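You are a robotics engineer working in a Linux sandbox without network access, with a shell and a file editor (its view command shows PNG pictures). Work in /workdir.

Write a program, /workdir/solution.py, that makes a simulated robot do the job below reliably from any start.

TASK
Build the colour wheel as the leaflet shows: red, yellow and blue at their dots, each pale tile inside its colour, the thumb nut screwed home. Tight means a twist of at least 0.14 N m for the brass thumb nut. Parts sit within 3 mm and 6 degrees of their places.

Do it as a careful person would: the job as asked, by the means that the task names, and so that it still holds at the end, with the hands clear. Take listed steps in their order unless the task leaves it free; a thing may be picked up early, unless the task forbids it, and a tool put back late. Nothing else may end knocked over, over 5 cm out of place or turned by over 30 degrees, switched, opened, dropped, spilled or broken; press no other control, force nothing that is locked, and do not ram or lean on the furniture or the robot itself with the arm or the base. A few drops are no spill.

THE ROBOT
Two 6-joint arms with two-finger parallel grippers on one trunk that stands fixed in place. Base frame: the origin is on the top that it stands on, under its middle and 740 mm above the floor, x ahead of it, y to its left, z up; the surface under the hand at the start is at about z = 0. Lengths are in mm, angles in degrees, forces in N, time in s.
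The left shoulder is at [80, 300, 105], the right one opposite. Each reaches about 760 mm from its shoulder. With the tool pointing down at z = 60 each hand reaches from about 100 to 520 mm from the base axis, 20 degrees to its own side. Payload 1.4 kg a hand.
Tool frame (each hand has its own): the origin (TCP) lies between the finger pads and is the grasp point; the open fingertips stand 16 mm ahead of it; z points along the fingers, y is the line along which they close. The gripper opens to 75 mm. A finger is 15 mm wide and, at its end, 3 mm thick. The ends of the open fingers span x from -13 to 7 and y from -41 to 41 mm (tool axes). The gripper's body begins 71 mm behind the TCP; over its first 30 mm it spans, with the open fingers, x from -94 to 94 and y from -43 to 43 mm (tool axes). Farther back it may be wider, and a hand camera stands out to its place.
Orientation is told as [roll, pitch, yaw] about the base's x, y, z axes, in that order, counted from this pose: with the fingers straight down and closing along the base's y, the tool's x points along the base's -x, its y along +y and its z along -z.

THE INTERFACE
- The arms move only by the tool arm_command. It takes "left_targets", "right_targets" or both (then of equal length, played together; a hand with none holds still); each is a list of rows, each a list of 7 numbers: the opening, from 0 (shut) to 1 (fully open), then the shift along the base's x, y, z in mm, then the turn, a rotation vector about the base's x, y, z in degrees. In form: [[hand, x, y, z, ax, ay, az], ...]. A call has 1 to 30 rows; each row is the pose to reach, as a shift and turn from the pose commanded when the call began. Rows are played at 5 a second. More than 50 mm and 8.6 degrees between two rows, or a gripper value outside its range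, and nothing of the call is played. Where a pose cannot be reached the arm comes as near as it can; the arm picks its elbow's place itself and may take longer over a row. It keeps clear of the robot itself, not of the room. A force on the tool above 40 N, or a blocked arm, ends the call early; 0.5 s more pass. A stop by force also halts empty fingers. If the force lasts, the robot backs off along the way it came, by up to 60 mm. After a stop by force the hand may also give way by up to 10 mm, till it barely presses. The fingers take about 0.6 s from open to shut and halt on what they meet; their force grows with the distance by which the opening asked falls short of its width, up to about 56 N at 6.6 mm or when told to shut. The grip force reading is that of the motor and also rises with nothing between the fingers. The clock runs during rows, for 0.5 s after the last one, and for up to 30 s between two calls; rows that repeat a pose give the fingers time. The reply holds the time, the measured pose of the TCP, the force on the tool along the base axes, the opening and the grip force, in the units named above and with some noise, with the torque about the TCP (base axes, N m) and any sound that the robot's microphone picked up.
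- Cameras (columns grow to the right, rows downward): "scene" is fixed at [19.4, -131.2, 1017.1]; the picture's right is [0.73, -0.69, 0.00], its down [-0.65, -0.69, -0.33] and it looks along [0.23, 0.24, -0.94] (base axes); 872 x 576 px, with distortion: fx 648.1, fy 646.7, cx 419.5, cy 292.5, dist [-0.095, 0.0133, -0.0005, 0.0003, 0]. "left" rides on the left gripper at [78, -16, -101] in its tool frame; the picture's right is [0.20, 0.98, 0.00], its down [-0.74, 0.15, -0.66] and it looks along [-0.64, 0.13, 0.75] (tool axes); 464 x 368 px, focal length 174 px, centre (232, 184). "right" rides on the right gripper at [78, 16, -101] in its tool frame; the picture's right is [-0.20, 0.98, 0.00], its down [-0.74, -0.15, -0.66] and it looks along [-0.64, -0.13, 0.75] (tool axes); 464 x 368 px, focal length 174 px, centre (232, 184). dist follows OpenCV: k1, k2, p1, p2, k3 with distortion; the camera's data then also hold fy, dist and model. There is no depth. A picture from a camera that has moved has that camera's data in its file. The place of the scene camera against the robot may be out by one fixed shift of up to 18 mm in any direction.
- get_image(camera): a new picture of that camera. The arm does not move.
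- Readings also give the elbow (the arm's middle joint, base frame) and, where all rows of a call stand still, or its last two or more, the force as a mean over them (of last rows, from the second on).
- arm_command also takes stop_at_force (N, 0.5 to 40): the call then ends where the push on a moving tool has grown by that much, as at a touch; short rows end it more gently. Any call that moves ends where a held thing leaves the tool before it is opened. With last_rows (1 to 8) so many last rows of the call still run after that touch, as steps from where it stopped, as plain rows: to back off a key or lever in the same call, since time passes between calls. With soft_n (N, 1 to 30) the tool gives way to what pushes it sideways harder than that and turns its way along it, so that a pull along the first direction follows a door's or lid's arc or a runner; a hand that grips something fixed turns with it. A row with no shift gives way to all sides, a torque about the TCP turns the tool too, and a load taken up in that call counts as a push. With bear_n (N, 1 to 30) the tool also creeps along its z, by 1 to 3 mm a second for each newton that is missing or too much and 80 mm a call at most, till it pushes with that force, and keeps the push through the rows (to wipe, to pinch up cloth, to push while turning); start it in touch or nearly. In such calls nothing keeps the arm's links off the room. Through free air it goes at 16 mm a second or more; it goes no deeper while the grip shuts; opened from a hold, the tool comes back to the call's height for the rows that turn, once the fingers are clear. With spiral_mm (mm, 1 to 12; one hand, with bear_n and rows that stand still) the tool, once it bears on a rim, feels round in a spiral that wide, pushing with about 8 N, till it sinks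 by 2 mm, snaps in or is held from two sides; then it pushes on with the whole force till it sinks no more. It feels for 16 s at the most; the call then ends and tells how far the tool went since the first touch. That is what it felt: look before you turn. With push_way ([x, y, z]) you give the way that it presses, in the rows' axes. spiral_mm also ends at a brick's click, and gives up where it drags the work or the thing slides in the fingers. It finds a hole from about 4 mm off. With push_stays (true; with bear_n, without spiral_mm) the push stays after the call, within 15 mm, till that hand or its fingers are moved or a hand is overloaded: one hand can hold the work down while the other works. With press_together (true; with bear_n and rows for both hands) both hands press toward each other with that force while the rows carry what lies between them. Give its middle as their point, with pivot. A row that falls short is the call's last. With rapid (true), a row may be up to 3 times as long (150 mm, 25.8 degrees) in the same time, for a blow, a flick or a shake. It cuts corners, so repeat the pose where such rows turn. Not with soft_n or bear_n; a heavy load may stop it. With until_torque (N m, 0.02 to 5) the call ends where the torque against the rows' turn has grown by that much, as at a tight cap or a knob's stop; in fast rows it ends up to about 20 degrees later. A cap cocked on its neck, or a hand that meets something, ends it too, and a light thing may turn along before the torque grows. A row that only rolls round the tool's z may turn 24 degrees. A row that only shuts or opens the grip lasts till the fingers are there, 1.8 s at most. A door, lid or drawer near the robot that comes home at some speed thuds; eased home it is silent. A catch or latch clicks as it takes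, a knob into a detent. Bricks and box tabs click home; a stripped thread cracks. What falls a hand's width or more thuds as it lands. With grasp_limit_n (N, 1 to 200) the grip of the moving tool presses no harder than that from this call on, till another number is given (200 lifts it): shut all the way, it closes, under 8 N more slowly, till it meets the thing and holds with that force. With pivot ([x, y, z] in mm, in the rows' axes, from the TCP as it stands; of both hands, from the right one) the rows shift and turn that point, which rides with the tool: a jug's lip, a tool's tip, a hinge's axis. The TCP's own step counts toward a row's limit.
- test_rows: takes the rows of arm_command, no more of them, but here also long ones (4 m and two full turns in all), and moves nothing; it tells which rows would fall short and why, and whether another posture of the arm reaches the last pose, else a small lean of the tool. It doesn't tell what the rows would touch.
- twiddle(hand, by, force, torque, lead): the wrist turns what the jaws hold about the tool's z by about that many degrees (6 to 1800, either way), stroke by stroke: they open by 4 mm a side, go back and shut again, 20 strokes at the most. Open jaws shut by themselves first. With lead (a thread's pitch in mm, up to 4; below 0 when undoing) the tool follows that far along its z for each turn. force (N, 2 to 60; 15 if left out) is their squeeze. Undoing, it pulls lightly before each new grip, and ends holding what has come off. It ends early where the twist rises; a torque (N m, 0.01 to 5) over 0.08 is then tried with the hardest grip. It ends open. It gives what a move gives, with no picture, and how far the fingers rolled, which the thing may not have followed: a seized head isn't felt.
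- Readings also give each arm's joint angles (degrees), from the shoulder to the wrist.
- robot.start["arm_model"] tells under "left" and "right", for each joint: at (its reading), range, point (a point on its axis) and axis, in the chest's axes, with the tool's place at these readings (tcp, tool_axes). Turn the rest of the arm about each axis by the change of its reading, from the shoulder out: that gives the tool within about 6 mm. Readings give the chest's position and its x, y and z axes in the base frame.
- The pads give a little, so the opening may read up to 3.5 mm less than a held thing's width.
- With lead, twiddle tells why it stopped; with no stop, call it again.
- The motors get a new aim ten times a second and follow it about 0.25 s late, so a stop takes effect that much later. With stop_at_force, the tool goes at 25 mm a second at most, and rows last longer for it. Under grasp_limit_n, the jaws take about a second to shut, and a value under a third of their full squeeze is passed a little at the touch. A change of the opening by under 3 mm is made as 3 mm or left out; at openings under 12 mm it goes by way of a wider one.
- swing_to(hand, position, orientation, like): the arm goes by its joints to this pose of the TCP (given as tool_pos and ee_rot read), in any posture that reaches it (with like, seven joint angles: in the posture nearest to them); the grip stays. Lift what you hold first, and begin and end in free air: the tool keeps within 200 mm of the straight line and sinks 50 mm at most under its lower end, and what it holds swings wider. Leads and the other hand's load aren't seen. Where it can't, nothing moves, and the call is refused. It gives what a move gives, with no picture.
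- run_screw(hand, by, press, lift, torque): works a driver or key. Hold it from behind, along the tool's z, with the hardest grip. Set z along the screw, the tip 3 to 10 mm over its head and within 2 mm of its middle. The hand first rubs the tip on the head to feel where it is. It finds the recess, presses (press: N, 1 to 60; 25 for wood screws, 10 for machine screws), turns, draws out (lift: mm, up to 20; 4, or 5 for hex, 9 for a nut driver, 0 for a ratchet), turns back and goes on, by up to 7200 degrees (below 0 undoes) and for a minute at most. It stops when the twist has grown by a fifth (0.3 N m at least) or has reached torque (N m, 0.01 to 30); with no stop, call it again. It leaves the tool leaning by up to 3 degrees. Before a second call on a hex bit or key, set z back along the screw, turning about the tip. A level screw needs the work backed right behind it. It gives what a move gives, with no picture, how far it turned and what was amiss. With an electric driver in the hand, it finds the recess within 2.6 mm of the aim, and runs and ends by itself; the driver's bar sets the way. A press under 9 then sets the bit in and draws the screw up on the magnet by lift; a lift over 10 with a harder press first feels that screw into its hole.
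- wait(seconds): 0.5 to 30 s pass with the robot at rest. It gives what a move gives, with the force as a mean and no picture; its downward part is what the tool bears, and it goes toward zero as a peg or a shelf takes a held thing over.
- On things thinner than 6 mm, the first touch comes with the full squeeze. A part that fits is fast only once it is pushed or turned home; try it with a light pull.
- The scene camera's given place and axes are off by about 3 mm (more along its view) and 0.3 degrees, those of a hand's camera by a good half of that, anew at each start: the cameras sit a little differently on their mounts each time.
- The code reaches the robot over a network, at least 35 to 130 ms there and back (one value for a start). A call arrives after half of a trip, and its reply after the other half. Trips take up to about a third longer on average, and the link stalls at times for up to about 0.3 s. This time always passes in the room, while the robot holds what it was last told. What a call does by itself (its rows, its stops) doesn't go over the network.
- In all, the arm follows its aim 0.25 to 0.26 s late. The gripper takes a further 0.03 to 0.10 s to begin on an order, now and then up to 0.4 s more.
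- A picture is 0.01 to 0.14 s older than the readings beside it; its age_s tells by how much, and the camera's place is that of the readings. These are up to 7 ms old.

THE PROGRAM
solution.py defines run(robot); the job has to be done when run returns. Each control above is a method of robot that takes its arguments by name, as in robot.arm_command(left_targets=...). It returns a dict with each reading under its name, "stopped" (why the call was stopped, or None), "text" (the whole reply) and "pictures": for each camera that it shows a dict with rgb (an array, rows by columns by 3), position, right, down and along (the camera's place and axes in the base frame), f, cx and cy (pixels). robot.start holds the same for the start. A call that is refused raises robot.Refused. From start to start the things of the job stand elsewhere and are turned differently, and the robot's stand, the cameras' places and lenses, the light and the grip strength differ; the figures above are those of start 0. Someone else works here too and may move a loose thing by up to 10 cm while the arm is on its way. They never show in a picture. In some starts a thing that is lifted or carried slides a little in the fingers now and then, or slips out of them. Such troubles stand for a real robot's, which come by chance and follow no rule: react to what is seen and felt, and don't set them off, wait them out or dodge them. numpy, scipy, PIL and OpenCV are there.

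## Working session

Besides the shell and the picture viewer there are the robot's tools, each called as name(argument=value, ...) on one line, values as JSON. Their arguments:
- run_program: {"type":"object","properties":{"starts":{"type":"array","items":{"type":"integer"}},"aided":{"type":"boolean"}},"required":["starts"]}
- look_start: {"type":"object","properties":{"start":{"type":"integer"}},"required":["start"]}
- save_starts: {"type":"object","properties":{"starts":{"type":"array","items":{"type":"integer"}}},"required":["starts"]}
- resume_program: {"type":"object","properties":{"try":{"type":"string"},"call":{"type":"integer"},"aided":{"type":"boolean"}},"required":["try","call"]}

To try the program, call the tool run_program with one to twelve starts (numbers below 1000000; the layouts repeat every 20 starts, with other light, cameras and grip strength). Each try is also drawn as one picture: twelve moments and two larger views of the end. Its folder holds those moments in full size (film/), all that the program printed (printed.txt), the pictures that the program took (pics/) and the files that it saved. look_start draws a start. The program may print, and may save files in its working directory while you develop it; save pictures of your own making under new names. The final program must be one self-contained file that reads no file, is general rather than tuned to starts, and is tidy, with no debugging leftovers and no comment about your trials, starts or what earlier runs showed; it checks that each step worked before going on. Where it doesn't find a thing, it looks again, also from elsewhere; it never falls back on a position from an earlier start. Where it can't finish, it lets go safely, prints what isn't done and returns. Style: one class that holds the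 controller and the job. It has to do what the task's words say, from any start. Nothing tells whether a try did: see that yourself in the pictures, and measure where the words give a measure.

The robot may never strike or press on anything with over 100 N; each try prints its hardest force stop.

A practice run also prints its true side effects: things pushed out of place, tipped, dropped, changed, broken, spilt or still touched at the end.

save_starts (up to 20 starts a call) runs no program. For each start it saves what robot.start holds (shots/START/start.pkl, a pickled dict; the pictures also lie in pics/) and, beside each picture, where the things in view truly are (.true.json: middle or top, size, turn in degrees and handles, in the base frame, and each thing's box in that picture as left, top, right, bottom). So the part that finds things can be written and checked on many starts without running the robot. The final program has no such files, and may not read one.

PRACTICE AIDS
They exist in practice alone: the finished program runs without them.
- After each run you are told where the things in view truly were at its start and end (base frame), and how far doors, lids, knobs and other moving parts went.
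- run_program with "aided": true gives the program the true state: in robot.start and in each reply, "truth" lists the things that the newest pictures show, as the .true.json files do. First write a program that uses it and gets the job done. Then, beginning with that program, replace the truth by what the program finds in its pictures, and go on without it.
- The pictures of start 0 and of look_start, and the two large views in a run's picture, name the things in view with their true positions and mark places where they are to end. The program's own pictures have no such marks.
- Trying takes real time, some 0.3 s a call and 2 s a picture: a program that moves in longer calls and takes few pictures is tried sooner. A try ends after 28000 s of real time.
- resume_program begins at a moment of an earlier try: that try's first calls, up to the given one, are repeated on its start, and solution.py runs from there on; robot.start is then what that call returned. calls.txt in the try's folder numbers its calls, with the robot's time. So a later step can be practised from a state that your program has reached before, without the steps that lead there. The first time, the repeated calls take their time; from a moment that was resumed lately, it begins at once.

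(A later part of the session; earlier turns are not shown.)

```bash
cd /workdir && sed -n 420,880p solution.py
```

```text
    beside = project(view, carry(pose @ level_pose(0, 0, 0, 8 * DEG), rays))
    shown = (sample(view.hidden, pixels, 1) == 0) & (sample(view.hidden, beside, 1) == 0)
    ratio = (sample(view.image, pixels) + 5) / (sample(view.image, beside) + 5)
    tints = np.array([[1, 0.3, 0.3], [1, 1, 1], [0.35, 0.5, 0.95], [1, 1, 1], [1, 0.95, 0.35], [1, 1, 1]])
    ratio /= ratio.max(1, keepdims=True)
    misfit = [(((np.roll(ratio, -k, 0) - tints) ** 2).sum(1) * np.roll(shown, -k)).sum() for k in range(6)]
    first, second = np.argsort(misfit)[:2]
    return pose @ level_pose(0, 0, 0, first * np.pi / 3), misfit[second] - misfit[first]


def spot_board(view, pivot, tilts):
    """Search a whole picture for the board, allowing for a hand that leans by these tilts about the pivot."""
    scale, trials = 0.4, []
    radii = np.hypot(*np.mgrid[-52:53, -52:53]) / scale
    rim, around = (radii > 99) & (radii < 115), (abs(radii - DOT_RADIUS) > 11) & (abs(radii - DOT_RADIUS) < 21)
    for tilt in tilts:
        lean = pose_of(pivot, np.r_[tilt, 0]) @ pose_of(-pivot)
        leaning = SimpleNamespace(**{**vars(view), "pose": lean @ view.pose})
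        image, valid, grid = top_view(leaning, pivot, 400, LATTICE_Z, scale)
        whiteness = image.min(2) / (image.max(2) + 30) * valid
        sums = [[cv2.filter2D(layer.astype(np.float32), -1, (band / band.sum()).astype(np.float32),
                              borderType=cv2.BORDER_CONSTANT) for layer in (whiteness, valid)]
                for band in (rim, around)]
        (inside, inside_seen), (outside, outside_seen) = sums
        score = (inside / (inside_seen + 1e-3) - outside / (outside_seen + 1e-3)) * np.sqrt(abs(inside_seen))
        score[np.minimum(inside_seen, outside_seen) < 0.25] = 0
        trials += [(score[cell], inverse(lean), grid[cell]) for cell in peaks(score, 2, 8, 0.03)]
    spread = 0.7 if len(tilts) == 1 else 4
    sigma, fits = (30, 30, 4 * spread, spread, spread, 30), []
    for _, unlean, centre in sorted(trials, key=lambda trial: -trial[0])[:4]:
        for yaw in np.arange(0, 60, 10) * DEG:
            fits.append(fit_edges(view, None, unlean @ level_pose(*centre, yaw), sigma, (9, 6, 4, 2.5, 1.5)))
    best = max(fits, key=lambda fit: fit.share * fit.count, default=None)
    if best is None or best.share < 0.5 or best.count < 150:
        return None
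    pose, clarity = turn_to_dots(view, best.pose)
    return fit_edges(view, None, pose, sigma, (2, 1.5)) if clarity > 0.12 else None


def rim_colours(view, board):
    """Samples of the board's white rim."""
    pixels = project(view, carry(board, raised(circle(90) * DOT_RADIUS, 0)))
    return sample(view.image, pixels)[sample(view.hidden, pixels, 1) == 0]


def white_of(samples):
    """A camera's colour cast, from samples of something white that aren't overexposed."""
    samples = samples[np.argsort(samples.max(1))]
    samples = samples[:max(40, (samples.max(1) < 250).sum())]
    return np.median(samples / samples.max(1, keepdims=True), axis=0)


def hide(view, shape, pose, margin):
    """Mark the pixels that a part hides."""
    for outline, heights in ((circle(16) * shape.radius, (shape.foot, shape.top)), (shape.points, shape.plate)):
        if heights:
            corners = np.vstack([raised(outline, z) for z in heights])
            cover(view.hidden, project(view, carry(pose, corners)), margin)


def make_view(picture, pose, tool, opening, white):
    """A hand camera's picture with its true pose, and the pixels that the gripper hides."""
    image = cv2.GaussianBlur(np.asarray(picture["rgb"], np.float32), (0, 0), 0.6)
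    view = SimpleNamespace(image=image, pose=pose, f=picture["f"], white=white,
                           centre=np.array([picture["cx"], picture["cy"]]) - 0.5,
                           hidden=np.ones(image.shape[:2], np.uint8))
    view.hidden[3:int(0.68 * len(image)), 3:-3] = 0
    for side in (1, -1):
        cover(view.hidden, project(view, carry(tool, (FINGER + (0, opening / 2, 0)) * (1, side, 1))), 3)
    return view


# -------------------------------------------------------------------------------------------- an arm

def describe_arm(start, side):
    """An arm's geometry, and room for what is learnt about it."""
    model, chest = start["arm_model"][side], np.array(start["chest position"])
    axes, tool = np.array(model["axis"], float)[JOINTS], read_tool(start, side)
    arm = SimpleNamespace(side=side, sign=1 if side == "left" else -1,
                          at=np.radians(model["at"])[JOINTS], limits=np.radians(model["range"])[JOINTS],
                          axes=axes / np.linalg.norm(axes, axis=1, keepdims=True),
                          points=np.array(model["point"])[JOINTS] + chest,
                          home=axes_pose(model["tool_axes"], model["tcp"] + chest),
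                          mount=inverse(tool) @ read_camera(start["pictures"][side]),
                          errors=np.zeros(15), white=np.ones(3), aim=tool, opening=OPEN, board=None, parked=True)
    arm.joints = solve(arm, tool, arm.at)
    return arm


def forward(arm, joints):
    """The tool's pose as the arm reads it, and its Jacobian."""
    pose, axes, points = np.eye(4), [], []
    for axis, point, angle in zip(arm.axes, arm.points, joints - arm.at):
        axes.append(pose[:3, :3] @ axis)
        points.append(pose[:3, :3] @ point + pose[:3, 3])
        link = pose_of(turn=axis * angle)
        link[:3, 3] = point - link[:3, :3] @ point
        pose = pose @ link
    pose = pose @ arm.home
    return pose, np.vstack([np.cross(axes, pose[:3, 3] - points).T, np.transpose(axes)])


def solve(arm, pose, joints):
    """Joint readings for a pose as the arm reads it, or None."""
    for _ in range(25):
        now, jacobian = forward(arm, joints)
        miss = np.r_[pose[:3, 3] - now[:3, 3], turn_of(pose @ inverse(now))]
        if abs(miss).max() < 1e-3:
            return joints
        step = np.linalg.lstsq(jacobian, miss, rcond=None)[0]
        joints = joints + step * min(1, 0.5 / abs(step).max())
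    return None


def true_tool(arm, joints, errors=None):
    """Where the tool really is. The errors are six joint offsets, six of the camera's mount and a shift."""
    errors = arm.errors if errors is None else errors
    return moved(forward(arm, joints + errors[:6])[0], errors[12:])


def true_mount(arm, errors=None):
    """Where the camera really sits in the tool's frame."""
    errors = arm.errors if errors is None else errors
    return arm.mount @ pose_of(errors[6:9], errors[9:12])


def bearing(arm, pose):
    """Direction from the arm's base to a pose."""
    return np.arctan2(pose[1, 3] - arm.points[0, 1], pose[0, 3] - arm.points[0, 0])


def joints_for(arm, tool):
    """Joint readings that truly bring the tool to this pose, whatever the joints' limits, or None."""
    heading = bearing(arm, tool @ pose_of((-44, 0, -120)))
    roll = wrap(yaw_of(tool @ DOWN) - heading)
    seed = np.r_[heading / arm.axes[0, 2], np.radians([25, 85, 60, 90]), roll / arm.axes[5, 2]]
    joints = solve(arm, moved(tool, -arm.errors[12:]), seed)
    return None if joints is None else joints - arm.errors[:6]


def leeway(arm, joints):
    """How far the joints are from their limits."""
    if joints is None:
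        return -np.inf
    return min((joints - arm.limits[:, 0]).min(), (arm.limits[:, 1] - joints).min())


def joints_leaning(arm, tool):
    """Joint readings for the pose, with the fingers leaning outward as far as the wrist's limit demands."""
    heading = bearing(arm, tool)
    for lean in np.arange(0, 45, 2) * DEG:
        joints = joints_for(arm, moved(tool, turn=lean * np.array([np.sin(heading), -np.cos(heading), 0])))
        if leeway(arm, joints) > 2 * DEG:
            return joints
    return None


def joints_pushing(arm, tool, force):
    """The joints' aim with which the tool, held at this pose, pushes with this force."""
    joints = joints_leaning(arm, tool)
    return None if joints is None else joints + forward(arm, joints)[1][:3].T @ force / STIFFNESS


def upright(x, y, z, yaw, lean=0.0):
    """A tool pose with the fingers down, or leaning away from the camera."""
    return level_pose(x, y, z, yaw) @ DOWN @ pose_of(turn=(0, -lean, 0))


# ----------------------------------------------------------------------------------------- the parts

def list_parts():
    """The parts in the leaflet's order, each with its colour and its seat in the board's frame."""
    def part(name, shape, tint, seat):
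        return SimpleNamespace(name=name, shape=shape, tint=tint, seat=seat, placed=False,
                               seen=None, near=np.array([330, 0]), fallen=False, failures=[])

    parts = [part(f"{kind} {name} tile", shape, tints[k],
                  level_pose(0, 0, POCKET_Z - LATTICE_Z, angle * DEG) @ pose_of((shape.seat_radius, 0, 0)))
             for k, (kind, shape) in enumerate((("large", LARGE), ("pale", SMALL)))
             for name, (angle, *tints) in COLOURS.items()]
    z = 0.0
    for name, shape, tint in (("spacer", SPACER, (29, 0.5)), ("pointer", POINTER, None),
                              ("thumb nut", NUT, (42, 0.78))):
        parts.append(part(name, shape, tint, level_pose(0, 0, z, POINTER_YAW)))
        z += shape.top
    return parts


def colour_misfit(part, colours):
    """How far the colours seen of a thing are from a part's; up to about 16 it may be that part."""
    def misfit(hue, saturation, value, doubt):
        if part.tint is None:
            return (np.maximum(0, value - 0.3) / 0.06) ** 2
        spread = 16 if 90 < part.tint[0] < 320 else 8
        return (wrap(hue - part.tint[0], 360) / spread) ** 2 + ((saturation - part.tint[1]) / 0.09) ** 2 + doubt

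    return np.average([min(misfit(*colour.T).min(), 30) for colour in colours],
                      weights=[len(colour) ** -0.5 for colour in colours])


def tipped(out, up, tilt, twist):
    """A tile's pose in the frame of its seat at a stage of TIPPING."""
    return pose_of((out, 0, up), (0, -tilt * DEG, twist * DEG))


def entry_of(part):
    """The pose, in the frame of its seat, in which a part is lined up."""
    if part.shape.hole:
        return pose_of((0, 0, POST_Z - LATTICE_Z - part.seat[2, 3] + HOVER))
    return tipped(*TIPPING[0][:4])


def alike_poses(shape, pose):
    """The poses in which a part looks the same."""
    return [pose @ level_pose(0, 0, 0, yaw) for yaw in np.arange(0, 2 * np.pi - 1e-6, shape.period or np.pi / 6)]


def grasps_of(shape):
    """Poses of the tool in a part's frame, each with a cost, the upright ones first."""
    grasps = []
    for lean, cost in ((0, 0), (10 * DEG, 1.5), (-10 * DEG, 4.5), (20 * DEG, 6), (30 * DEG, 12)):
        z = shape.grip_z + TIP * (np.cos(lean) - 1) + 5 * abs(np.sin(lean))     # the fingertips stay as high
        for yaw in (0, 180) if shape is POINTER else range(-105, 106, 15) if shape is SMALL else range(-180, 180, 15):
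            grasps.append((upright(0, 0, z, yaw * DEG, lean), cost))
    return grasps


def near_fingers(point):
    """Whether a point in the tool's frame is beside the slightly open fingers and hardly clear of them."""
    x, y, depth = point[0], abs(point[1]), (TIP - point[2]) / 74
    return depth > 0 and np.hypot(x, y) > 10 and -14 - 56 * depth < x < 13 + 5 * depth and y < 21 + 20 * depth


class ColourWheel:
    """The controller of both arms, and the job."""

    def __init__(self, robot):
        self.robot, self.reply = robot, robot.start
        self.arms = [describe_arm(robot.start, side) for side in ("left", "right")]
        self.parts = list_parts()
        self.held = None                        # the part in hand
        self.taken, self.grip = None, None      # its pose in the tool's frame when it was taken, and now
        self.homes = []                         # where the parts lay at first
        self.far = 510.0                        # the leaflet stands beyond this x
        self.tight = False

    # ---------------------------------------------------------------------------------------- moving

    def call(self, control, arm, **arguments):
        """Use one of the robot's controls, and take over the arm's readings from its reply."""
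        self.reply = getattr(self.robot, control)(**arguments)
        self.read_joints(arm, read_tool(self.reply, arm.side))

    def read_joints(self, arm, tool):
        """Take over the arm's joint readings, refined by the finer reading of its tool."""
        coarse = np.radians(self.reply[arm.side + "_joint angles"])[JOINTS]
        fine = solve(arm, tool, coarse)
        arm.joints = coarse if fine is None else fine

    def width(self, arm):
        return self.reply[arm.side + "_width"]

    def tool(self, arm):
        return true_tool(arm, arm.joints)

    def play(self, arm, path):
        """Send an arm along these joint readings, about one row for each. False if it was stopped."""
        poses = [arm.aim]
        for pose in (forward(arm, joints)[0] for joints in path if joints is not None):
            last = poses[-1]
            shift, turn = pose[:3, 3] - last[:3, 3], turn_of(pose @ inverse(last))
            steps = int(max(np.linalg.norm(shift) / 48, np.linalg.norm(turn) / (8.3 * DEG))) + 1
            poses += [moved(last, shift * k / steps, turn * k / steps) for k in range(1, steps + 1)]
        poses.pop(0)
        while poses:
            rows = []
            while poses and len(rows) < 30:
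                turn = turn_of(poses[0] @ inverse(arm.aim)) / DEG
                if np.linalg.norm(turn) > 165:
                    break
                last = poses.pop(0)
                rows.append(np.r_[arm.opening / OPEN, last[:3, 3] - arm.aim[:3, 3], turn].tolist())
            self.call("arm_command", arm, **{arm.side + "_targets": rows})
            arm.aim = last
            if self.reply["stopped"] or "out of reach" in self.reply["text"]:
                arm.aim = read_tool(self.reply, arm.side)
                return False
        return True

    def ease_along(self, arm, legs, fade=10):
        """Short moves, each a pose, the push there and a number of rows, with a dither against sticking."""
        path = [solve(arm, arm.aim, arm.joints)]
        for pose, force, rows in legs:
            goal = joints_pushing(arm, pose, np.array(force, float))
            if goal is None or path[0] is None:
                return False
            path += list(np.linspace(path[-1], goal, rows + 1)[1:])
        path = path[1:] + path[-1:] * fade
        done = self.play(arm, [joints + DITHER * (-1) ** k * min(1, (len(path) - 1 - k) / fade)
                               for k, joints in enumerate(path)])
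        return done

    def ease_to(self, arm, tool):
        """A short move through free air, from which the arm's lag is learnt."""
        distance = np.linalg.norm(tool[:3, 3] - self.tool(arm)[:3, 3])
        if self.ease_along(arm, [(tool, (0, 0, 0), int(distance / 7) + 1)]):
            read = read_tool(self.reply, arm.side)
            lag = read[:3, 3] - arm.aim[:3, 3]
            arm.aim = moved(arm.aim, np.where(abs(lag) > 4, 0.8, [0.5, 0.5, 0.2]) * lag,
                            0.4 * turn_of(read @ inverse(arm.aim)))

    def touch_down(self, arm, tool):
        """Lower the hand till it rests lightly on something that is expected at this pose."""
        for beyond in (7, 12):
            self.ease_along(arm, [(moved(tool, (0, 0, -beyond)), (0, 0, 0), 5)], 6)
            if self.tool(arm)[2, 3] > tool[2, 3] - beyond + 5:
                return True
        return False

    def vertical(self, arm, start, z, pace=20.0):
        """Joint readings that take the tool from a pose straight up or down to a height."""
        heights = np.linspace(start[2, 3], z, int(abs(z - start[2, 3]) / pace) + 2)[1:]
        return [joints_leaning(arm, at_height(start, height)) for height in heights]

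    def cruising_height(self, arm, tool):
        """The TCP height at which the hand and its load pass over the knobs and, near it, over the post."""
        below, span = (self.held.shape.grip_z, max(50, self.held.shape.span)) if self.held else (16, 50)
        near = np.clip((span + 80 - gap(tool, arm.board)) / 50, 0, 1) if arm.board is not None else 1
        return below + 54 + 36 * near

    def travel(self, arm, goal):
        """Up, across and down to a tool pose. False if the arm didn't get there."""
        if arm.parked:
            for other in self.arms:
                if not other.parked:
                    self.park(other)
        arm.parked = False
        here = self.tool(arm)
        above = [at_height(pose, max(pose[2, 3], self.cruising_height(arm, pose))) for pose in (here, goal)]
        first, last = (joints_leaning(arm, pose) for pose in above)
        if first is None or last is None:
            return False
        path = self.vertical(arm, here, above[0][2, 3]) + [first]
        steps = int(max(gap(here, goal) / 32, abs(last - first).max() / (7 * DEG))) + 2
        for share in np.linspace(0, 1, steps + 1)[1:]:
            pose = true_tool(arm, first + (last - first) * share)
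            pose[0, 3] = min(pose[0, 3], max(here[0, 3], goal[0, 3]) + 5)
            z = (1 - share) * above[0][2, 3] + share * above[1][2, 3]
            path.append(joints_leaning(arm, at_height(pose, max(z, self.cruising_height(arm, pose)))))
        path += [last] + self.vertical(arm, above[1], goal[2, 3])
        self.play(arm, path + path[-1:])
        return np.linalg.norm(self.tool(arm)[:3, 3] - goal[:3, 3]) < 16

    def rise(self, arm, by, pace=10.0):
        here = self.tool(arm)
        path = self.vertical(arm, here, here[2, 3] + by, pace)
        self.play(arm, path + path[-1:])

    def set_jaws(self, arm, opening, **options):
        """Open or shut the jaws while the hand stands still."""
        arm.opening = opening
        self.call("arm_command", arm, **{arm.side + "_targets": [[opening / OPEN, 0, 0, 0, 0, 0, 0]] * 2}, **options)

    def park(self, arm):
        """Move a hand out of the other one's way."""
        arm.parked = False
        self.travel(arm, upright(330, arm.sign * 450, 120, arm.sign * 0.4))
        arm.parked = True

    # --------------------------------------------------------------------------------------- looking

    def look(self, arm):
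        """A new view from an arm's camera."""
        picture = self.robot.get_image(camera=arm.side)["pictures"][arm.side]
        self.read_joints(arm, read_camera(picture) @ inverse(arm.mount))
        tool = self.tool(arm)
        view = make_view(picture, tool @ true_mount(arm), tool, self.width(arm) + 1, arm.white)
        return view

    def fit_board(self, view, pose, spread):
        """Refine the board's pose on the edges that its tiles leave in sight."""
        view = SimpleNamespace(**{**vars(view), "hidden": view.hidden.copy()})
        for part in self.parts:
            if part.placed:
                hide(view, part.shape, pose @ part.seat @ pose_of((0, 0, 4)), 1)
        sigma = (10, 10, 4 * spread, spread, spread, 10)
        fit = fit_edges(view, None, levelled(pose, LATTICE_Z), sigma, (6, 4, 2.5, 1.5, 1.5))
        return fit.pose if fit.share > 0.6 and fit.count > 70 else None

    def find_board(self, arm, view, spread=0.5):
        """Bring the board's pose up to date from a picture; spread is how far (degrees) the hand may lean."""
        pose = self.fit_board(view, arm.board, spread)
        if pose is None:
            fit = spot_board(view, self.tool(arm)[:3, 3], [np.zeros(2)])
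            pose = None if fit is None else self.fit_board(view, fit.pose, spread)
            if pose is None:
                return False
            change = levelled(pose, LATTICE_Z) @ inverse(levelled(arm.board, LATTICE_Z))
            for other in self.arms:
                other.board = None if other.board is None else change @ other.board
        arm.board = pose
        return True

    def seek_board(self, arm):
        """Look for the board from several sides, and give the picture that shows it."""
        for turn, lean in ((0, 0), (50, 0), (-50, 0), (0, 15), (0, -15)):
            self.travel(arm, self.viewpoint(arm, arm.board, turn * DEG, lean * DEG, 145))
            view = self.look(arm)
            if self.find_board(arm, view, 1.0):
                return view
        raise RuntimeError("the board can't be found")

    def look_at_board(self, arm):
        """A picture that shows the board: from where the hand is or, failing that, from elsewhere."""
        view = self.look(arm)
        return view if self.find_board(arm, view) else self.seek_board(arm)

    def viewpoint(self, arm, target, turn, lean, z=125):
        """A tool pose that looks at a target, turned by so much from the arm's own heading."""
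        yaw = bearing(arm, target) + turn
        place = target[:2, 3] - (40 + 200 * lean) * np.array([np.cos(yaw), np.sin(yaw)])
        base = arm.points[0, :2]
        radius = np.linalg.norm(place - base)
        return upright(*(base + (place - base) * np.clip(radius, 210, 390) / radius), z, yaw, lean)

    def fit_errors(self, arm, sightings, touched=False):
        """Choose the arm's errors so that all sightings show one level board. Gives the worst misfit."""
        spread = np.r_[np.array([0.6, 0.6, 0.6, 4, 3, 2]) * DEG, [2] * 3, [0.15 * DEG] * 3]
        noise = np.array([0.8, 0.8, 0.5, 0.1 * DEG, 0.1 * DEG, 0.2 * DEG])

        def boards(errors):
            return [true_tool(arm, joints, errors) @ true_mount(arm, errors) @ seen for joints, seen in sightings]

        def misfits(values):
            errors, board = values[:15], inverse(level_pose(*values[15:17], LATTICE_Z, values[17]))
            tip = carry(inverse(true_mount(arm, errors) @ sightings[-1][1]), np.array([0, 0, TIP]))
            at_home = true_tool(arm, arm.at, errors)[:3, 3] - arm.home[:3, 3]
            return np.concatenate([offset_of(board @ pose) / noise for pose in boards(errors)]
                                  + [[touched * tip[2] / 0.2], errors[:12] / spread, at_home / (3, 3, 12)])

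        last = boards(arm.errors)[-1]
        result = least_squares(misfits, np.r_[arm.errors, last[:2, 3], yaw_of(last)], x_scale="jac")
        arm.errors = result.x[:15]
        arm.board = boards(arm.errors)[-1]
        return abs(result.fun[:-15]).max()

    def calibrate(self, arm):
        """Learn an arm's errors and its camera's colour cast from several views of the board."""
        tilts = [np.array([a, b]) * DEG for a in (-4, 0, 4) for b in (-4, 0, 4)]
        for x, y in ((310, 100), (260, 40), (330, 180), (240, 140)):
            self.travel(arm, upright(x, arm.sign * y, 140, -arm.sign * 0.4))
            view = self.look(arm)
            fit = spot_board(view, self.tool(arm)[:3, 3], tilts)
            if fit is None:
                continue
            sightings, whites = [(arm.joints, inverse(view.pose) @ fit.pose)], [rim_colours(view, fit.pose)]
            worst = self.fit_errors(arm, sightings)
            for turn, lean, z in ((75, 0, 125), (0, -12, 110), (-75, 0, 125), (0, 18, 125)):
                self.travel(arm, self.viewpoint(arm, arm.board, turn * DEG, lean * DEG, z))
                view = self.look(arm)
                if self.find_board(arm, view, 3 / len(sightings)):
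```

```bash
cd /workdir && sed -n 880,1348p solution.py
```

```text
                if self.find_board(arm, view, 3 / len(sightings)):
                    sightings.append((arm.joints, inverse(view.pose) @ arm.board))
                    whites.append(rim_colours(view, arm.board))
                    worst = self.fit_errors(arm, sightings)
            arm.white = white_of(np.vstack(whites))
            if len(sightings) >= 4 and worst < 5 and self.touch_rim(arm):
                sightings.append((arm.joints, inverse(self.tool(arm) @ true_mount(arm)) @ arm.board))
                worst = self.fit_errors(arm, sightings, True)
                self.rise(arm, 30)
                if worst < 5:
                    return
        raise RuntimeError("the board can't be found")

    def touch_rim(self, arm):
        """Rest the shut fingertips on the board's rim and look at the board from there."""
        heading = bearing(arm, arm.board)
        x, y = arm.board[:2, 3] - DOT_RADIUS * np.array([np.cos(heading), np.sin(heading)])
        tool = upright(x, y, LATTICE_Z + TIP, heading)
        arm.opening = 0
        self.travel(arm, moved(tool, (0, 0, 20)))
        self.ease_to(arm, moved(tool, (0, 0, 9)))
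        done = self.touch_down(arm, tool) and self.find_board(arm, self.look(arm))
        return done

    def recognise(self, arm, view):
        """Add the loose things in a picture to those seen before."""
        loose = [part for part in self.parts if not part.placed]
        fits = []
        for shape in (LARGE, SMALL, SPACER, POINTER, NUT):
            alike = [part for part in loose if part.shape is shape]
            fits += [fit for fit in (spot_parts(view, shape, self.tool(arm)[:3, 3], TRAY_Z, FLAT) if alike else [])
                     if fit.worth > shape.least and gap(fit.pose, arm.board) > BOARD_RADIUS
                     and min(colour_misfit(part, fit.colours) for part in alike) < 16]
        self.share_out(fits)

    def share_out(self, fits=()):
        """Decide by shape and colour which of the loose things, known or newly seen, is which part."""
        loose, things = [part for part in self.parts if not part.placed], []
        for fit in sorted([part.seen for part in loose if part.seen] + list(fits), key=lambda fit: -fit.worth):
            same = next((thing for thing in things if gap(thing.pose, fit.pose) < 22), None)
            if same is None and fit.pose[0, 3] < self.far:
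                things.append(fit)
            elif same and same.shape is fit.shape:
                same.colours = same.colours + fit.colours
        misfits = np.array([[colour_misfit(part, thing.colours) if thing.shape is part.shape else np.inf
                             for thing in things] for part in loose])
        likely = misfits < np.minimum(16, misfits.min(0) + 4)
        costs = np.where(likely, misfits + [20 * (1 - thing.worth) for thing in things], 30)
        choice = dict(zip(*linear_sum_assignment(costs)))
        for k, part in enumerate(loose):
            part.seen = things[choice[k]] if k in choice and likely[k, choice[k]] else None

    def recognise_fallen(self, arm, view, part):
        """Look for a part that fell: it may lie askew, on the board or on other parts."""
        others = [arm.board @ other.seat if other.placed else other.seen.pose
                  for other in self.parts if other.shape is part.shape and (other.placed or other.seen)]
        fits = [fit for floor in (TRAY_Z, POCKET_Z, LATTICE_Z)
                for fit in spot_parts(view, part.shape, self.tool(arm)[:3, 3], floor, ASKEW)
                if fit.worth > part.shape.least and colour_misfit(part, fit.colours) < 7 and fit.pose[0, 3] < self.far
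                and all(np.linalg.norm(fit.pose[:3, 3] - pose[:3, 3]) > 8 for pose in others)
                and sum(gap(fit.pose, pose) < 18 for _, _, pose in part.failures) < 3]
        part.seen = max(fits, key=lambda fit: fit.worth - colour_misfit(part, fit.colours) / 40, default=None)

    def survey(self, arm):
        """Look over the tray on this arm's side of the board."""
        middle = arm.board[1, 3] + arm.sign * 265
        arm.opening = OPEN
        for x, y, lean in ((380, -50, 0), (250, -50, -12), (250, 50, -12), (380, 50, 0)):
            self.travel(arm, upright(x, middle + arm.sign * y, 90, 0, lean * DEG))
            self.recognise(arm, self.look(arm))

    def search(self, part):
        """Look for a part all over the table, first near where it was last; then once more, as if it had fallen."""
        places = [part.near] + [np.array([x, y]) for x in (200, 310, 420) for y in range(-480, 481, 120)]
        places.sort(key=lambda place: np.linalg.norm(place - part.near))
        for fallen, (x, y) in product((part.fallen, True), places):
            arm = self.arms[int(y < 0)]
            arm.opening, part.fallen = OPEN, fallen
            tool = self.viewpoint(arm, level_pose(x + 20, y, 0, 0), 0, -8 * DEG, 90)
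            self.travel(arm, at_height(tool, max(90, self.cruising_height(arm, tool))))
            view = self.look(arm)
            self.recognise(arm, view)
            if part.fallen and not part.seen:
                self.recognise_fallen(arm, view, part)
            if part.seen:
                return
        raise RuntimeError(f"the {part.name} can't be found")

    # -------------------------------------------------------------------------------------- planning

    def strain(self, arm, tool):
        """How awkward a tool pose is: near a joint's limit, the arm's base, the mast, the post or the leaflet."""
        corners = carry(tool, BODY)
        from_base, from_mast = (np.linalg.norm(corners[:, :2] - xy, axis=1).min() for xy in (arm.points[0, :2], 0))
        if from_base < 80 or from_mast < 60 or near_fingers(carry(inverse(tool), np.r_[arm.board[:2, 3], POST_Z])):
            return np.inf
        room = leeway(arm, joints_for(arm, tool))
        if room < 3.5 * DEG:
            return np.inf
        overhang = (corners[:, 0] - 0.55 * corners[:, 2]).max() - self.far + 10
        return (7 * DEG / room) ** 2 + max(0, 100 - from_base) / 4 + max(0, overhang) / 5

    def best_move(self, part, source, targets, entry, upright_only=False):
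        """The cheapest (cost, arm, grasp, target) that takes a part from a pose to one of an arm's targets."""
        best = (np.inf, None, None, None)
        for arm in self.arms:
            for grasp, cost in grasps_of(part.shape):
                if cost >= best[0] or (cost and upright_only):
                    break
                cost += 3 * sum(side == arm.side and np.linalg.norm(turn_of(failed @ inverse(grasp))) < 25 * DEG
                                for side, failed, _ in part.failures)
                cost += self.strain(arm, source @ grasp)
                for target in targets(arm):
                    total = cost
                    for pose in (target @ entry, target):
                        total += self.strain(arm, pose @ grasp) / 2 if total < best[0] else 0
                    if total < best[0]:
                        best = (total, arm, grasp, target)
        return best

    def free_spot(self, part, yaw):
        """A pose with this yaw on the bare table between the arms, and the room that a part has there."""
        obstacles = [((0, 0), 60), (self.arms[0].board[:2, 3], BOARD_RADIUS)] + [(xy, 70) for xy in self.homes]
        obstacles += [(other.seen.pose[:2, 3], other.shape.span) for other in self.parts
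                      if other.seen and other is not part]
        places = np.array(list(product(np.arange(100, self.far - 100, 10), range(-120, 121, 10))))
        outlines = places[:, None] + carry(level_pose(0, 0, 0, yaw), raised(part.shape.points[::3], 0))[:, :2]
        room = np.min([np.linalg.norm(outlines - xy, axis=2).min(1) - radius for xy, radius in obstacles], axis=0)
        best = np.argmax(np.minimum(room, 35) - np.linalg.norm(places - (210, 0), axis=1) / 20)
        return level_pose(*places[best], 0, yaw), room[best]

    def plan(self, part):
        """The arm, grasp and target for a part's next move, and whether that only sets it down on the way."""
        def direct(source):
            return self.best_move(part, source, lambda arm: alike_poses(part.shape, arm.board @ part.seat),
                                  entry_of(part), part.shape is NUT)

        lying, relay = levelled(part.seen.pose), False
        cost, *move = (np.inf,) if part.fallen else direct(lying)
        for yaw in np.arange(0, part.shape.period or 1e-3, np.pi / 6):
            spot, room = self.free_spot(part, yaw)
            onward = 3.5 + max(0, 20 - room) / 2
            onward += direct(spot)[0] if onward + 0.5 < cost else np.inf
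            if onward < cost:
                stops = alike_poses(part.shape, spot)
                first, *way = self.best_move(part, lying, lambda arm: stops, pose_of((0, 0, 15)))
                if first + onward < cost:
                    cost, move, relay = first + onward, way, True
        if cost == np.inf:
            raise RuntimeError(f"the {part.name} is out of reach")
        return (*move, relay)

    # -------------------------------------------------------------------------------------- handling

    def refit(self, view, part, slack):
        """Bring a lying part's pose up to date if it is still there, give or take the slack."""
        thing, play = part.seen, ASKEW if part.fallen else FLAT
        steps = {0, -slack, slack}
        fit = max((fit_edges(view, part.shape, moved(thing.pose, shift), (8, 8, *play, 8), (6, 4, 2.5, 1.5, 1.5))
                   for shift in product(steps, steps, steps if part.fallen else [0])), key=share_of)
        colour = colour_of(view, part.shape, fit.pose)
        if fit.share < part.shape.least or fit.count < 30 or colour_misfit(part, [colour]) > 25:
            return False
        thing.pose, thing.colours = fit.pose if part.fallen else levelled(fit.pose), thing.colours + [colour]
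        return True

    def approach(self, arm, part, grasp):
        """Bring the open fingers just above a part's grip, following it in pictures. False if it isn't there."""
        def above(height):
            return moved(levelled(thing.pose) @ grasp, (0, 0, height))

        thing = part.seen
        arm.opening, part.near = 2 * part.shape.radius + 11, thing.pose[:2, 3]
        self.travel(arm, above(32))
        view = self.look(arm)
        if not self.refit(view, part, 9):
            part.seen = None
            self.recognise(arm, view)
            return False
        if gap(self.tool(arm), above(32)) > 7:
            self.ease_to(arm, above(28))
        for tolerance in (2.5, 2.5, 4):
            self.ease_to(arm, above(8))
            self.refit(self.look(arm), part, 0)
            if gap(self.tool(arm), above(8)) < tolerance:
                self.share_out()
                return part.seen is thing
        return False

    def pick(self, arm, part, grasp):
        """Feel for the height of a part that the fingers are above, and lift it. False if that fails."""
        shape, lying = part.shape, levelled(part.seen.pose)
        resting = moved(grasp, (0, 0, TIP - shape.grip_z if shape.hole else 0))
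        touched = self.touch_down(arm, lying @ resting)
        felt = self.tool(arm)[2, 3] - resting[2, 3]
        if felt > lying[2, 3] + (12 if part.fallen else 7):
            return False
        if touched:
            lying[2, 3] = felt
        if shape.hole or not touched:
            self.ease_to(arm, lying @ grasp)
        self.set_jaws(arm, 0, grasp_limit_n=200)
        self.held, self.taken = part, inverse(self.tool(arm)) @ lying
        self.taken[1, 3] = 0
        self.grip = self.taken
        if self.holding(arm):
            self.rise(arm, 30)
            if self.check_grip(arm, self.look(arm)):
                return True
        self.let_go(arm)
        return False

    def holding(self, arm):
        """Whether the jaws are as wide as the part in hand."""
        return abs(self.width(arm) + 1.5 - 2 * self.held.shape.radius) < 4

    def let_go(self, arm):
        """Open the jaws a little and draw them up; a part that they no longer hold counts as fallen."""
        part, pose = self.held, self.tool(arm) @ self.grip
        part.near, part.seen.pose = pose[:2, 3], levelled(pose, min(TRAY_Z, pose[2, 3]))
        part.fallen, self.held = not self.holding(arm), None
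        if part.fallen:
            print(f"The {part.name} isn't in the fingers.")
            part.seen = None
        self.set_jaws(arm, 2 * part.shape.radius + 11)
        self.rise(arm, 30)

    def check_grip(self, arm, view):
        """Measure how the held part sits in the fingers, and hide it in the view. False if it's gone."""
        shape, tool = self.held.shape, self.tool(arm)
        if not self.holding(arm):
            return False
        fit = max((fit_edges(view, shape, tool @ pose_of((shift, 0, 0)) @ self.grip, (3, 0.5, 0.3, 0.4, 0.4, 6),
                             prior=tool @ self.taken, axes=tool) for shift in (0, -2.5, 2.5)), key=share_of)
        self.grip = inverse(tool) @ fit.pose
        hide(view, shape, fit.pose, 3)
        return True

    def hand_for(self, pose):
        """The tool pose that holds the part in this pose."""
        return pose @ inverse(self.grip)

    def held_offset(self, arm, pose):
        """How far the held part is from a pose, in that pose's axes."""
        return offset_of(inverse(pose) @ self.tool(arm) @ self.grip)

    def set_down(self, arm, target):
        """Leave the held part in this pose on the table or a tray. False if it fell."""
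        part = self.held
        if self.holding(arm):
            self.travel(arm, self.hand_for(moved(target, (0, 0, 15))))
        if self.holding(arm):
            self.touch_down(arm, self.hand_for(target))
        self.let_go(arm)
        return not part.fallen

    def line_up(self, arm, entry):
        """Hold the part at a pose in the board's frame, going by pictures that show both. False if that fails."""
        for _ in range(8):
            goal = self.hand_for(arm.board @ entry)
            if not self.holding(arm) or leeway(arm, joints_for(arm, goal)) < 2 * DEG:
                return False
            high = gap(goal, self.tool(arm)) > 15
            if high:
                self.travel(arm, at_height(goal, max(goal[2, 3] + 8, self.cruising_height(arm, goal))))
            else:
                if self.tool(arm)[2, 3] > goal[2, 3] + 20:
                    self.travel(arm, moved(goal, (0, 0, 8)))
                self.ease_to(arm, goal)
            view = self.look(arm)
            if not self.check_grip(arm, view):
                return False
            if not self.find_board(arm, view):
                self.seek_board(arm)
                continue
            miss = self.held_offset(arm, arm.board @ entry)
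            if not high and np.hypot(*miss[:2]) < 1.8:
                break
        return np.linalg.norm(self.held_offset(arm, arm.board @ entry)[:3]) < 5

    def tip_in(self, arm, seat):
        """Dip a tile's inner edge into its pocket, slide it against the inner wall and lay it flat."""
        self.ease_along(arm, [(self.hand_for(seat @ tipped(*place)), seat[:3, :3] @ (-inward, 0, -down), rows)
                              for *place, inward, down, rows in TIPPING[1:]], 6)
        return self.held_offset(arm, seat)[2] < 2.5

    def slip_on(self, arm, seat):
        """Feel a part onto the post in a small spiral and lower it; the nut only as far as the thread."""
        def leg(x, y, z, rows, push=0.0):
            return self.hand_for(seat @ pose_of((x, y, z))), (0, 0, -push), rows

        top = entry_of(self.held)[2, 3] - HOVER
        spiral = np.c_[fan(0, 4 * np.pi, 11) * np.linspace(2, 4.5, 11)[:, None], top - np.linspace(4, 7, 11)]
        self.ease_along(arm, [leg(0, 0, top - 4, 6), *(leg(*place, 2) for place in spiral), leg(0, 0, top - 10, 5)], 6)
        sunk = top - self.held_offset(arm, seat)[2]
        if self.held.shape is NUT:
            return sunk > 3.2
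        if sunk < 4:
            return False
        self.ease_along(arm, [leg(0, 0, top / 3, 6), leg(0, 0, 0, 6, 2.5)], 6)
        return self.held_offset(arm, seat)[2] < 3

    def insert(self, arm, target):
        """Bring the held part to its seat and leave it there. False if it was put back or fell."""
        part = self.held
        seat = inverse(arm.board) @ target
        for _ in range(2):
            if not self.line_up(arm, seat @ entry_of(part)):
                break
            if (self.slip_on if part.shape.hole else self.tip_in)(arm, arm.board @ seat) and self.holding(arm):
                self.let_go(arm)
                part.seen, part.placed = None, part.shape is NUT or self.seated(arm, part)
                part.fallen = not part.placed
                return part.placed
            self.rise(arm, entry_of(part)[2, 3] - self.held_offset(arm, arm.board @ seat)[2], 4)
        self.set_down(arm, part.seen.pose)
        return False

    def seated(self, arm, part):
        """Whether the part that was just let go is seen in its place."""
        view = self.look_at_board(arm)
        fit = fit_edges(view, part.shape, arm.board @ part.seat, (1, 1, 0.3, 0.3, 0.3, 1.5), (2.5, 1.5, 1.5))
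        return fit.share > 0.35

    # -------------------------------------------------------------------------------------- screwing

    def nut_hand(self, arm, yaw, height):
        """The tool pose that grips the nut when that stands so high above its seat."""
        return upright(*arm.board[:2, 3], LATTICE_Z + self.parts[-1].seat[2, 3] + height + NUT.grip_z + 3, yaw)

    def longest_stroke(self, arm):
        """The longest run of clockwise yaws, up to a good half turn, through which an arm can turn the nut."""
        runs = [[]]
        for yaw in bearing(arm, arm.board) + np.arange(119, -120, -7) * DEG:
            free = all(self.strain(arm, self.nut_hand(arm, yaw, height)) < 6 for height in (0, 10))
            runs.append(runs[-1] + [yaw] if free else [])
        return max(runs, key=len)[-29:]

    def nut_height(self, arm, estimate):
        """How high the nut stands above its seat, sought near an estimate; that itself if a picture doesn't tell."""
        view = self.look(arm)
        if not self.find_board(arm, view):
            return estimate
        seat = levelled(arm.board) @ self.parts[-1].seat
        fit = max((fit_edges(view, NUT, moved(seat, (0, 0, z)), (0.3, 0.3, 3, 0.3, 0.3, 1), (2.5, 1.5, 1.5))
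                   for z in (estimate - 2, estimate, estimate + 2)), key=share_of)
        return fit.pose[2, 3] - seat[2, 3] if fit.share > NUT.least else estimate

    def swing_round_nut(self, arm, yaw, height):
        """Bring the open fingers round the nut at this yaw."""
        goal, here = self.nut_hand(arm, yaw, height), self.tool(arm)
        arm.opening = 2 * NUT.radius + 12
        if gap(goal, here) > 5 or here[2, 3] > goal[2, 3] + 12:
            self.travel(arm, moved(goal, (0, 0, 20)))
            self.look_at_board(arm)
            self.travel(arm, self.nut_hand(arm, yaw, height + 20))
        else:
            heading = bearing(arm, arm.board)
            start = heading + wrap(yaw_of(here @ DOWN) - heading)
            yaws = np.linspace(start, yaw, int(abs(yaw - start) / (7.5 * DEG)) + 2)
            self.play(arm, [joints_leaning(arm, self.nut_hand(arm, step, height)) for step in yaws])
        self.ease_to(arm, self.nut_hand(arm, yaw, height))

    def turn_nut(self, arm, yaws, height, push):
        """Turn the gripped nut through these yaws while bearing down on it. Gives the twist that is read."""
        path = [joints_pushing(arm, self.nut_hand(arm, yaw, height), np.array([0, 0, -push])) for yaw in yaws]
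        self.play(arm, path + path[-1:] * 2)
        return self.reply[arm.side + "_ft_torque"][2]

    def tighten(self, arm, stroke, height, twists):
        """One stroke in small steps, pressing the board down so that it stays put. True if the nut got tight.

        The twists read so far are nearly all the wrist's own friction, so only what exceeds their median counts.
        """
        self.turn_nut(arm, stroke[:1], height, 5)
        tight = False
        for yaw in np.arange(stroke[0], stroke[-1], -3.5 * DEG):
            twists.append(self.turn_nut(arm, [yaw], height, 10))
            beyond = np.array(twists[-5:]) - np.median(twists)
            tight = beyond[-1] > TIGHT + 0.16 or beyond.mean() > TIGHT + 0.08
            if tight or self.reply["stopped"] or self.width(arm) < 2 * NUT.radius - 4:
                break
        hand = self.tool(arm)
        self.play(arm, [joints_pushing(arm, hand, np.array([0, 0, -push])) for push in (8, 6, 4, 2, 0, 0)])
        return tight

    def screw_home(self, nut):
        """Run the nut down in long, light strokes, and tighten it when it is near the pointer."""
        arm, stroke = max(((arm, self.longest_stroke(arm)) for arm in self.arms), key=lambda pair: len(pair[1]))
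        if len(stroke) < 3:
            raise RuntimeError("the thumb nut is out of reach")
        drop = PITCH * (stroke[0] - stroke[-1]) / (2 * np.pi)
        height, expected, twists, tight = 8.0, 10.0, [], False
        while not tight and expected > -10:
            self.swing_round_nut(arm, stroke[0], height)
            height, expected = self.nut_height(arm, max(0, height - drop)), expected - drop
            last = min(height, expected) < drop + 0.7
            self.set_jaws(arm, 0, grasp_limit_n=45 if last else 15)
            nut.placed = abs(self.width(arm) - 2 * NUT.radius) < 4
            if nut.placed and last:
                tight = self.tighten(arm, stroke, height, twists)
            elif nut.placed:
                twists.append(self.turn_nut(arm, stroke, height, 1.5))
            self.set_jaws(arm, 2 * NUT.radius + 12)
            if not nut.placed:
                nut.fallen, height = True, 8.0
                self.install(nut)
        self.rise(arm, 25)
        self.tight = tight and self.nut_height(arm, height) < 2.5

    # --------------------------------------------------------------------------------------- the job

    def install(self, part):
        """Get a part into its place, in as many moves and tries as that takes."""
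        for _ in range(14):
            if not part.seen:
                self.search(part)
            arm, grasp, target, relay = self.plan(part)
            lying, deliver = part.seen.pose, self.set_down if relay else self.insert
            if not (self.approach(arm, part, grasp) and self.pick(arm, part, grasp) and deliver(arm, target)):
                print(f"The {part.name} needs another try.")
                part.failures.append((arm.side, grasp, lying))
            elif part.placed:
                return
        raise RuntimeError(f"the {part.name} doesn't go into its place")

    def prepare(self):
        """Calibrate the arms, and find the board and every part."""
        for arm in self.arms:
            self.calibrate(arm)
            self.survey(arm)
        for part in self.parts:
            if not part.seen:
                self.search(part)
        self.homes = [part.seen.pose[:2, 3] for part in self.parts if part.seen]
        self.far = sorted(x for x, _ in self.homes)[-2] + 45
        self.share_out()

    def assemble(self):
        """Put the parts in place in the leaflet's order, and screw the nut home."""
        for part in self.parts:
            self.install(part)
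        self.screw_home(self.parts[-1])

    def finish(self):
        """Put down what is still in hand, clear the hands away and tell what is left undone."""
        for arm in self.arms:
            if not arm.parked:
                with suppress(self.robot.Refused):
                    if self.held:
                        self.set_down(arm, levelled(self.held.seen.pose))
                    self.park(arm)
        undone = [f"the {part.name} isn't in its place" for part in self.parts if not part.placed]
        undone += [] if self.tight else ["the thumb nut isn't tight"]
        print("Not done: " + "; ".join(undone) if undone else "The colour wheel is built and its nut is tight.")

    def work(self):
        """Do the whole job."""
        try:
            self.prepare()
            self.assemble()
        except (RuntimeError, self.robot.Refused) as trouble:
            print("Stopped:", trouble)
        finally:
            self.finish()


def run(robot):
    ColourWheel(robot).work()
```

```bash
cd /workdir && ls runs/018_start3001 && cat runs/018_start3001/printed.txt && head -30 runs/018_start3001/calls.txt && wc -l runs/018_start3001/calls.txt
```

```text
calls.txt
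film
film.png
pics
printed.txt
solution.py
The colour wheel is built and its nut is tight.
1 3.2 s arm_command
2 3.3 s get_image
3 7.8 s arm_command
4 7.9 s get_image
5 12.1 s arm_command
6 12.2 s get_image
7 15.8 s arm_command
8 15.9 s get_image
9 19.9 s arm_command
10 20.0 s get_image
11 23.4 s arm_command
12 23.6 s get_image
13 27.3 s arm_command
14 27.4 s get_image
15 31.6 s arm_command
16 31.7 s get_image
17 35.8 s arm_command
18 35.9 s get_image
19 40.0 s arm_command
20 40.1 s get_image
21 42.9 s arm_command
22 46.1 s arm_command
23 48.9 s arm_command
24 51.7 s arm_command
25 51.8 s get_image
26 53.6 s arm_command
27 57.0 s arm_command
28 57.1 s get_image
29 62.0 s arm_command
30 62.1 s get_image
521 runs/018_start3001/calls.txt
```

```bash
cd /workdir && python3 - <<'E'
import json,glob,os
L=[l.split() for l in open('runs/018_start3001/calls.txt')]
prev=0;out=[]
for l in L:
    t=float(l[1]); 
    out.append(f"{l[0]}:{'I' if l[3]=='get_image' else 'A'}{t-prev:.1f}")
    prev=t
for i in range(0,len(out),14): print(' '.join(out[i:i+14]))
print(sorted(os.listdir('runs/018_start3001/pics'))[:12])
E
```

```text
1:A3.2 2:I0.1 3:A4.5 4:I0.1 5:A4.2 6:I0.1 7:A3.6 8:I0.1 9:A4.0 10:I0.1 11:A3.4 12:I0.2 13:A3.7 14:I0.1
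15:A4.2 16:I0.1 17:A4.1 18:I0.1 19:A4.1 20:I0.1 21:A2.8 22:A3.2 23:A2.8 24:A2.8 25:I0.1 26:A1.8 27:A3.4 28:I0.1
29:A4.9 30:I0.1 31:A4.9 32:I0.1 33:A4.7 34:I0.1 35:A4.7 36:A3.2 37:I0.1 38:A3.2 39:I0.1 40:A6.0 41:I0.0 42:A4.2
43:I0.1 44:A4.1 45:I0.1 46:A4.2 47:I0.1 48:A2.8 49:A3.2 50:A2.8 51:A2.8 52:I0.1 53:A1.8 54:A3.4 55:I0.1 56:A4.7
57:I0.1 58:A4.6 59:I0.1 60:A4.7 61:I0.0 62:A5.3 63:A6.6 64:A0.8 65:I0.1 66:A3.5 67:I0.1 68:A2.8 69:A1.2 70:A1.6
71:I0.1 72:A6.7 73:I0.1 74:A2.5 75:A3.0 76:I0.1 77:A6.6 78:A1.2 79:A1.6 80:I0.1 81:A6.3 82:I0.1 83:A3.5 84:I0.1
85:A2.8 86:A1.2 87:A1.6 88:I0.1 89:A6.0 90:I0.2 91:A2.4 92:A3.0 93:I0.1 94:A6.6 95:A1.2 96:A1.5 97:I0.1 98:A6.6
99:A3.2 100:I0.1 101:A3.5 102:I0.1 103:A2.8 104:A1.2 105:A1.6 106:I0.1 107:A3.7 108:I0.1 109:A2.4 110:A3.2 111:I0.1 112:A6.7
113:A1.2 114:A1.6 115:I0.1 116:A4.8 117:I0.1 118:A3.5 119:I0.1 120:A2.8 121:A1.2 122:A1.6 123:I0.1 124:A6.7 125:A6.2 126:I0.1
127:A2.5 128:A3.0 129:I0.3 130:A2.9 131:I0.2 132:A2.8 133:I0.1 134:A6.6 135:A1.2 136:A1.6 137:I0.1 138:A7.7 139:A3.6 140:I0.1
141:A3.7 142:I0.0 143:A2.9 144:A1.2 145:A1.6 146:I0.1 147:A6.7 148:A3.0 149:I0.1 150:A2.4 151:A3.2 152:I0.1 153:A6.7 154:A1.2
155:A1.6 156:I0.1 157:A7.0 158:A2.8 159:A4.2 160:I0.1 161:A3.7 162:I0.1 163:A2.8 164:A1.2 165:A1.6 166:I0.1 167:A4.7 168:I0.0
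169:A2.5 170:A3.0 171:I0.1 172:A6.7 173:A1.0 174:A1.5 175:I0.1 176:A6.4 177:A6.7 178:A0.8 179:I0.1 180:A3.7 181:I0.1 182:A2.8
183:I0.1 184:A2.9 185:I0.0 186:A2.9 187:A0.8 188:A0.8 189:I0.1 190:A4.5 191:I0.1 192:A2.4 193:A3.2 194:I0.1 195:A6.7 196:A1.2
197:A1.6 198:I0.1 199:A7.6 200:A1.6 201:I0.1 202:A3.5 203:I0.1 204:A2.9 205:A1.2 206:A1.6 207:I0.1 208:A4.9 209:I0.1 210:A2.5
211:A3.0 212:I0.1 213:A6.7 214:A1.1 215:A1.7 216:I0.1 217:A5.4 218:A3.9 219:I0.1 220:A3.5 221:I0.1 222:A3.0 223:A1.2 224:A1.6
225:I0.1 226:A3.7 227:I0.1 228:A2.5 229:A3.2 230:I0.1 231:A6.6 232:A1.3 233:A1.4 234:I0.1 235:A4.0 236:I0.1 237:A3.7 238:I0.1
239:A2.8 240:A1.2 241:A1.6 242:I0.1 243:A5.1 244:I0.1 245:A2.4 246:A3.3 247:I0.1 248:A6.6 249:A1.2 250:A1.7 251:I0.0 252:A4.1
253:I0.1 254:A3.5 255:I0.1 256:A2.9 257:A1.2 258:A1.6 259:I0.1 260:A6.8 261:A2.2 262:I0.1 263:A2.4 264:A3.2 265:I0.2 266:A6.6
267:A1.2 268:A1.5 269:I0.1 270:A7.9 271:A2.4 272:A4.7 273:I0.1 274:A3.5 275:I0.0 276:A2.9 277:A1.2 278:A1.6 279:I0.1 280:A6.7
281:A2.0 282:I0.1 283:A2.5 284:A3.0 285:I0.1 286:A2.8 287:I0.1 288:A6.7 289:A1.2 290:A1.6 291:I0.1 292:A6.2 293:A4.4 294:I0.1
295:A3.7 296:I0.1 297:A2.8 298:A3.0 299:A1.3 300:A1.6 301:I0.1 302:A3.8 303:I0.1 304:A3.3 305:I0.1 306:A6.7 307:A2.4 308:A4.2
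309:A1.3 310:A1.4 311:I0.1 312:A5.4 313:A2.6 314:I0.1 315:A3.7 316:I0.1 317:A2.8 318:A2.9 319:A1.2 320:A1.6 321:I0.1 322:A4.6
323:I0.1 324:A3.3 325:I0.1 326:A6.7 327:A2.4 328:A4.2 329:A1.3 330:A1.7 331:I0.1 332:A5.1 333:I0.1 334:A3.7 335:I0.1 336:A2.8
337:I0.1 338:A2.8 339:A2.9 340:A1.1 341:A1.7 342:I0.1 343:A4.6 344:I0.1 345:A3.1 346:I0.1 347:A6.7 348:A2.4 349:A1.2 350:A1.6
351:A6.8 352:A2.1 353:A4.9 354:I0.0 355:A2.1 356:A3.4 357:I0.1 358:A1.9 359:A5.4 360:A2.0 361:A1.2 362:A5.3 363:A1.6 364:A2.8
365:I0.1 366:A1.9 367:A5.4 368:A2.0 369:A1.3 370:A5.2 371:A1.6 372:A2.9 373:I0.0 374:A1.9 375:A5.6 376:A2.0 377:A1.0 378:A5.3
379:A1.5 380:A2.9 381:I0.1 382:A1.8 383:A5.5 384:A2.0 385:A1.2 386:A5.3 387:A1.6 388:A2.8 389:I0.1 390:A1.8 391:A5.5 392:A2.0
393:A1.2 394:A5.3 395:A1.6 396:A2.8 397:I0.1 398:A1.9 399:A5.5 400:A2.0 401:A1.2 402:A5.3 403:A1.6 404:A2.8 405:I0.1 406:A1.9
407:A5.5 408:A2.0 409:A1.2 410:A5.5 411:A1.6 412:A2.8 413:I0.1 414:A1.8 415:A5.5 416:A2.0 417:A1.2 418:A5.4 419:A1.6 420:A2.8
421:I0.1 422:A1.8 423:A5.5 424:A2.0 425:A1.2 426:A5.3 427:A1.6 428:A2.8 429:I0.1 430:A1.9 431:A5.4 432:A2.0 433:A1.2 434:A5.3
435:A1.6 436:A2.8 437:I0.1 438:A1.5 439:A1.2 440:A1.2 441:A1.2 442:A1.2 443:A1.2 444:A1.3 445:A1.2 446:A1.2 447:A1.2 448:A1.2
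449:A1.2 450:A1.2 451:A1.3 452:A1.2 453:A1.2 454:A1.2 455:A1.2 456:A1.2 457:A1.2 458:A1.3 459:A1.2 460:A1.2 461:A1.2 462:A1.2
463:A1.2 464:A1.2 465:A1.2 466:A1.2 467:A1.3 468:A1.2 469:A1.2 470:A1.2 471:A1.2 472:A1.2 473:A1.2 474:A1.2 475:A1.3 476:A1.2
477:A1.2 478:A1.2 479:A1.2 480:A1.2 481:A1.2 482:A1.2 483:A1.2 484:A1.2 485:A1.2 486:A1.3 487:A1.2 488:A1.2 489:A1.2 490:A1.2
491:A1.2 492:A1.2 493:A1.2 494:A1.2 495:A1.2 496:A1.9 497:A1.2 498:A5.2 499:A1.4 500:A2.8 501:I0.1 502:A1.5 503:A1.3 504:A1.2
505:A1.2 506:A1.2 507:A1.2 508:A1.2 509:A1.2 510:A1.3 511:A1.2 512:A1.2 513:A1.2 514:A1.2 515:A1.2 516:A1.3 517:A1.8 518:A1.2
519:A1.4 520:I0.1 521:A4.9
['000_left.json', '000_left.png', '000_right.json', '000_right.png', '000_scene.json', '000_scene.png', '002_left.json', '002_left.png', '005_left.json', '005_left.png', '007_left.json', '007_left.png']
```

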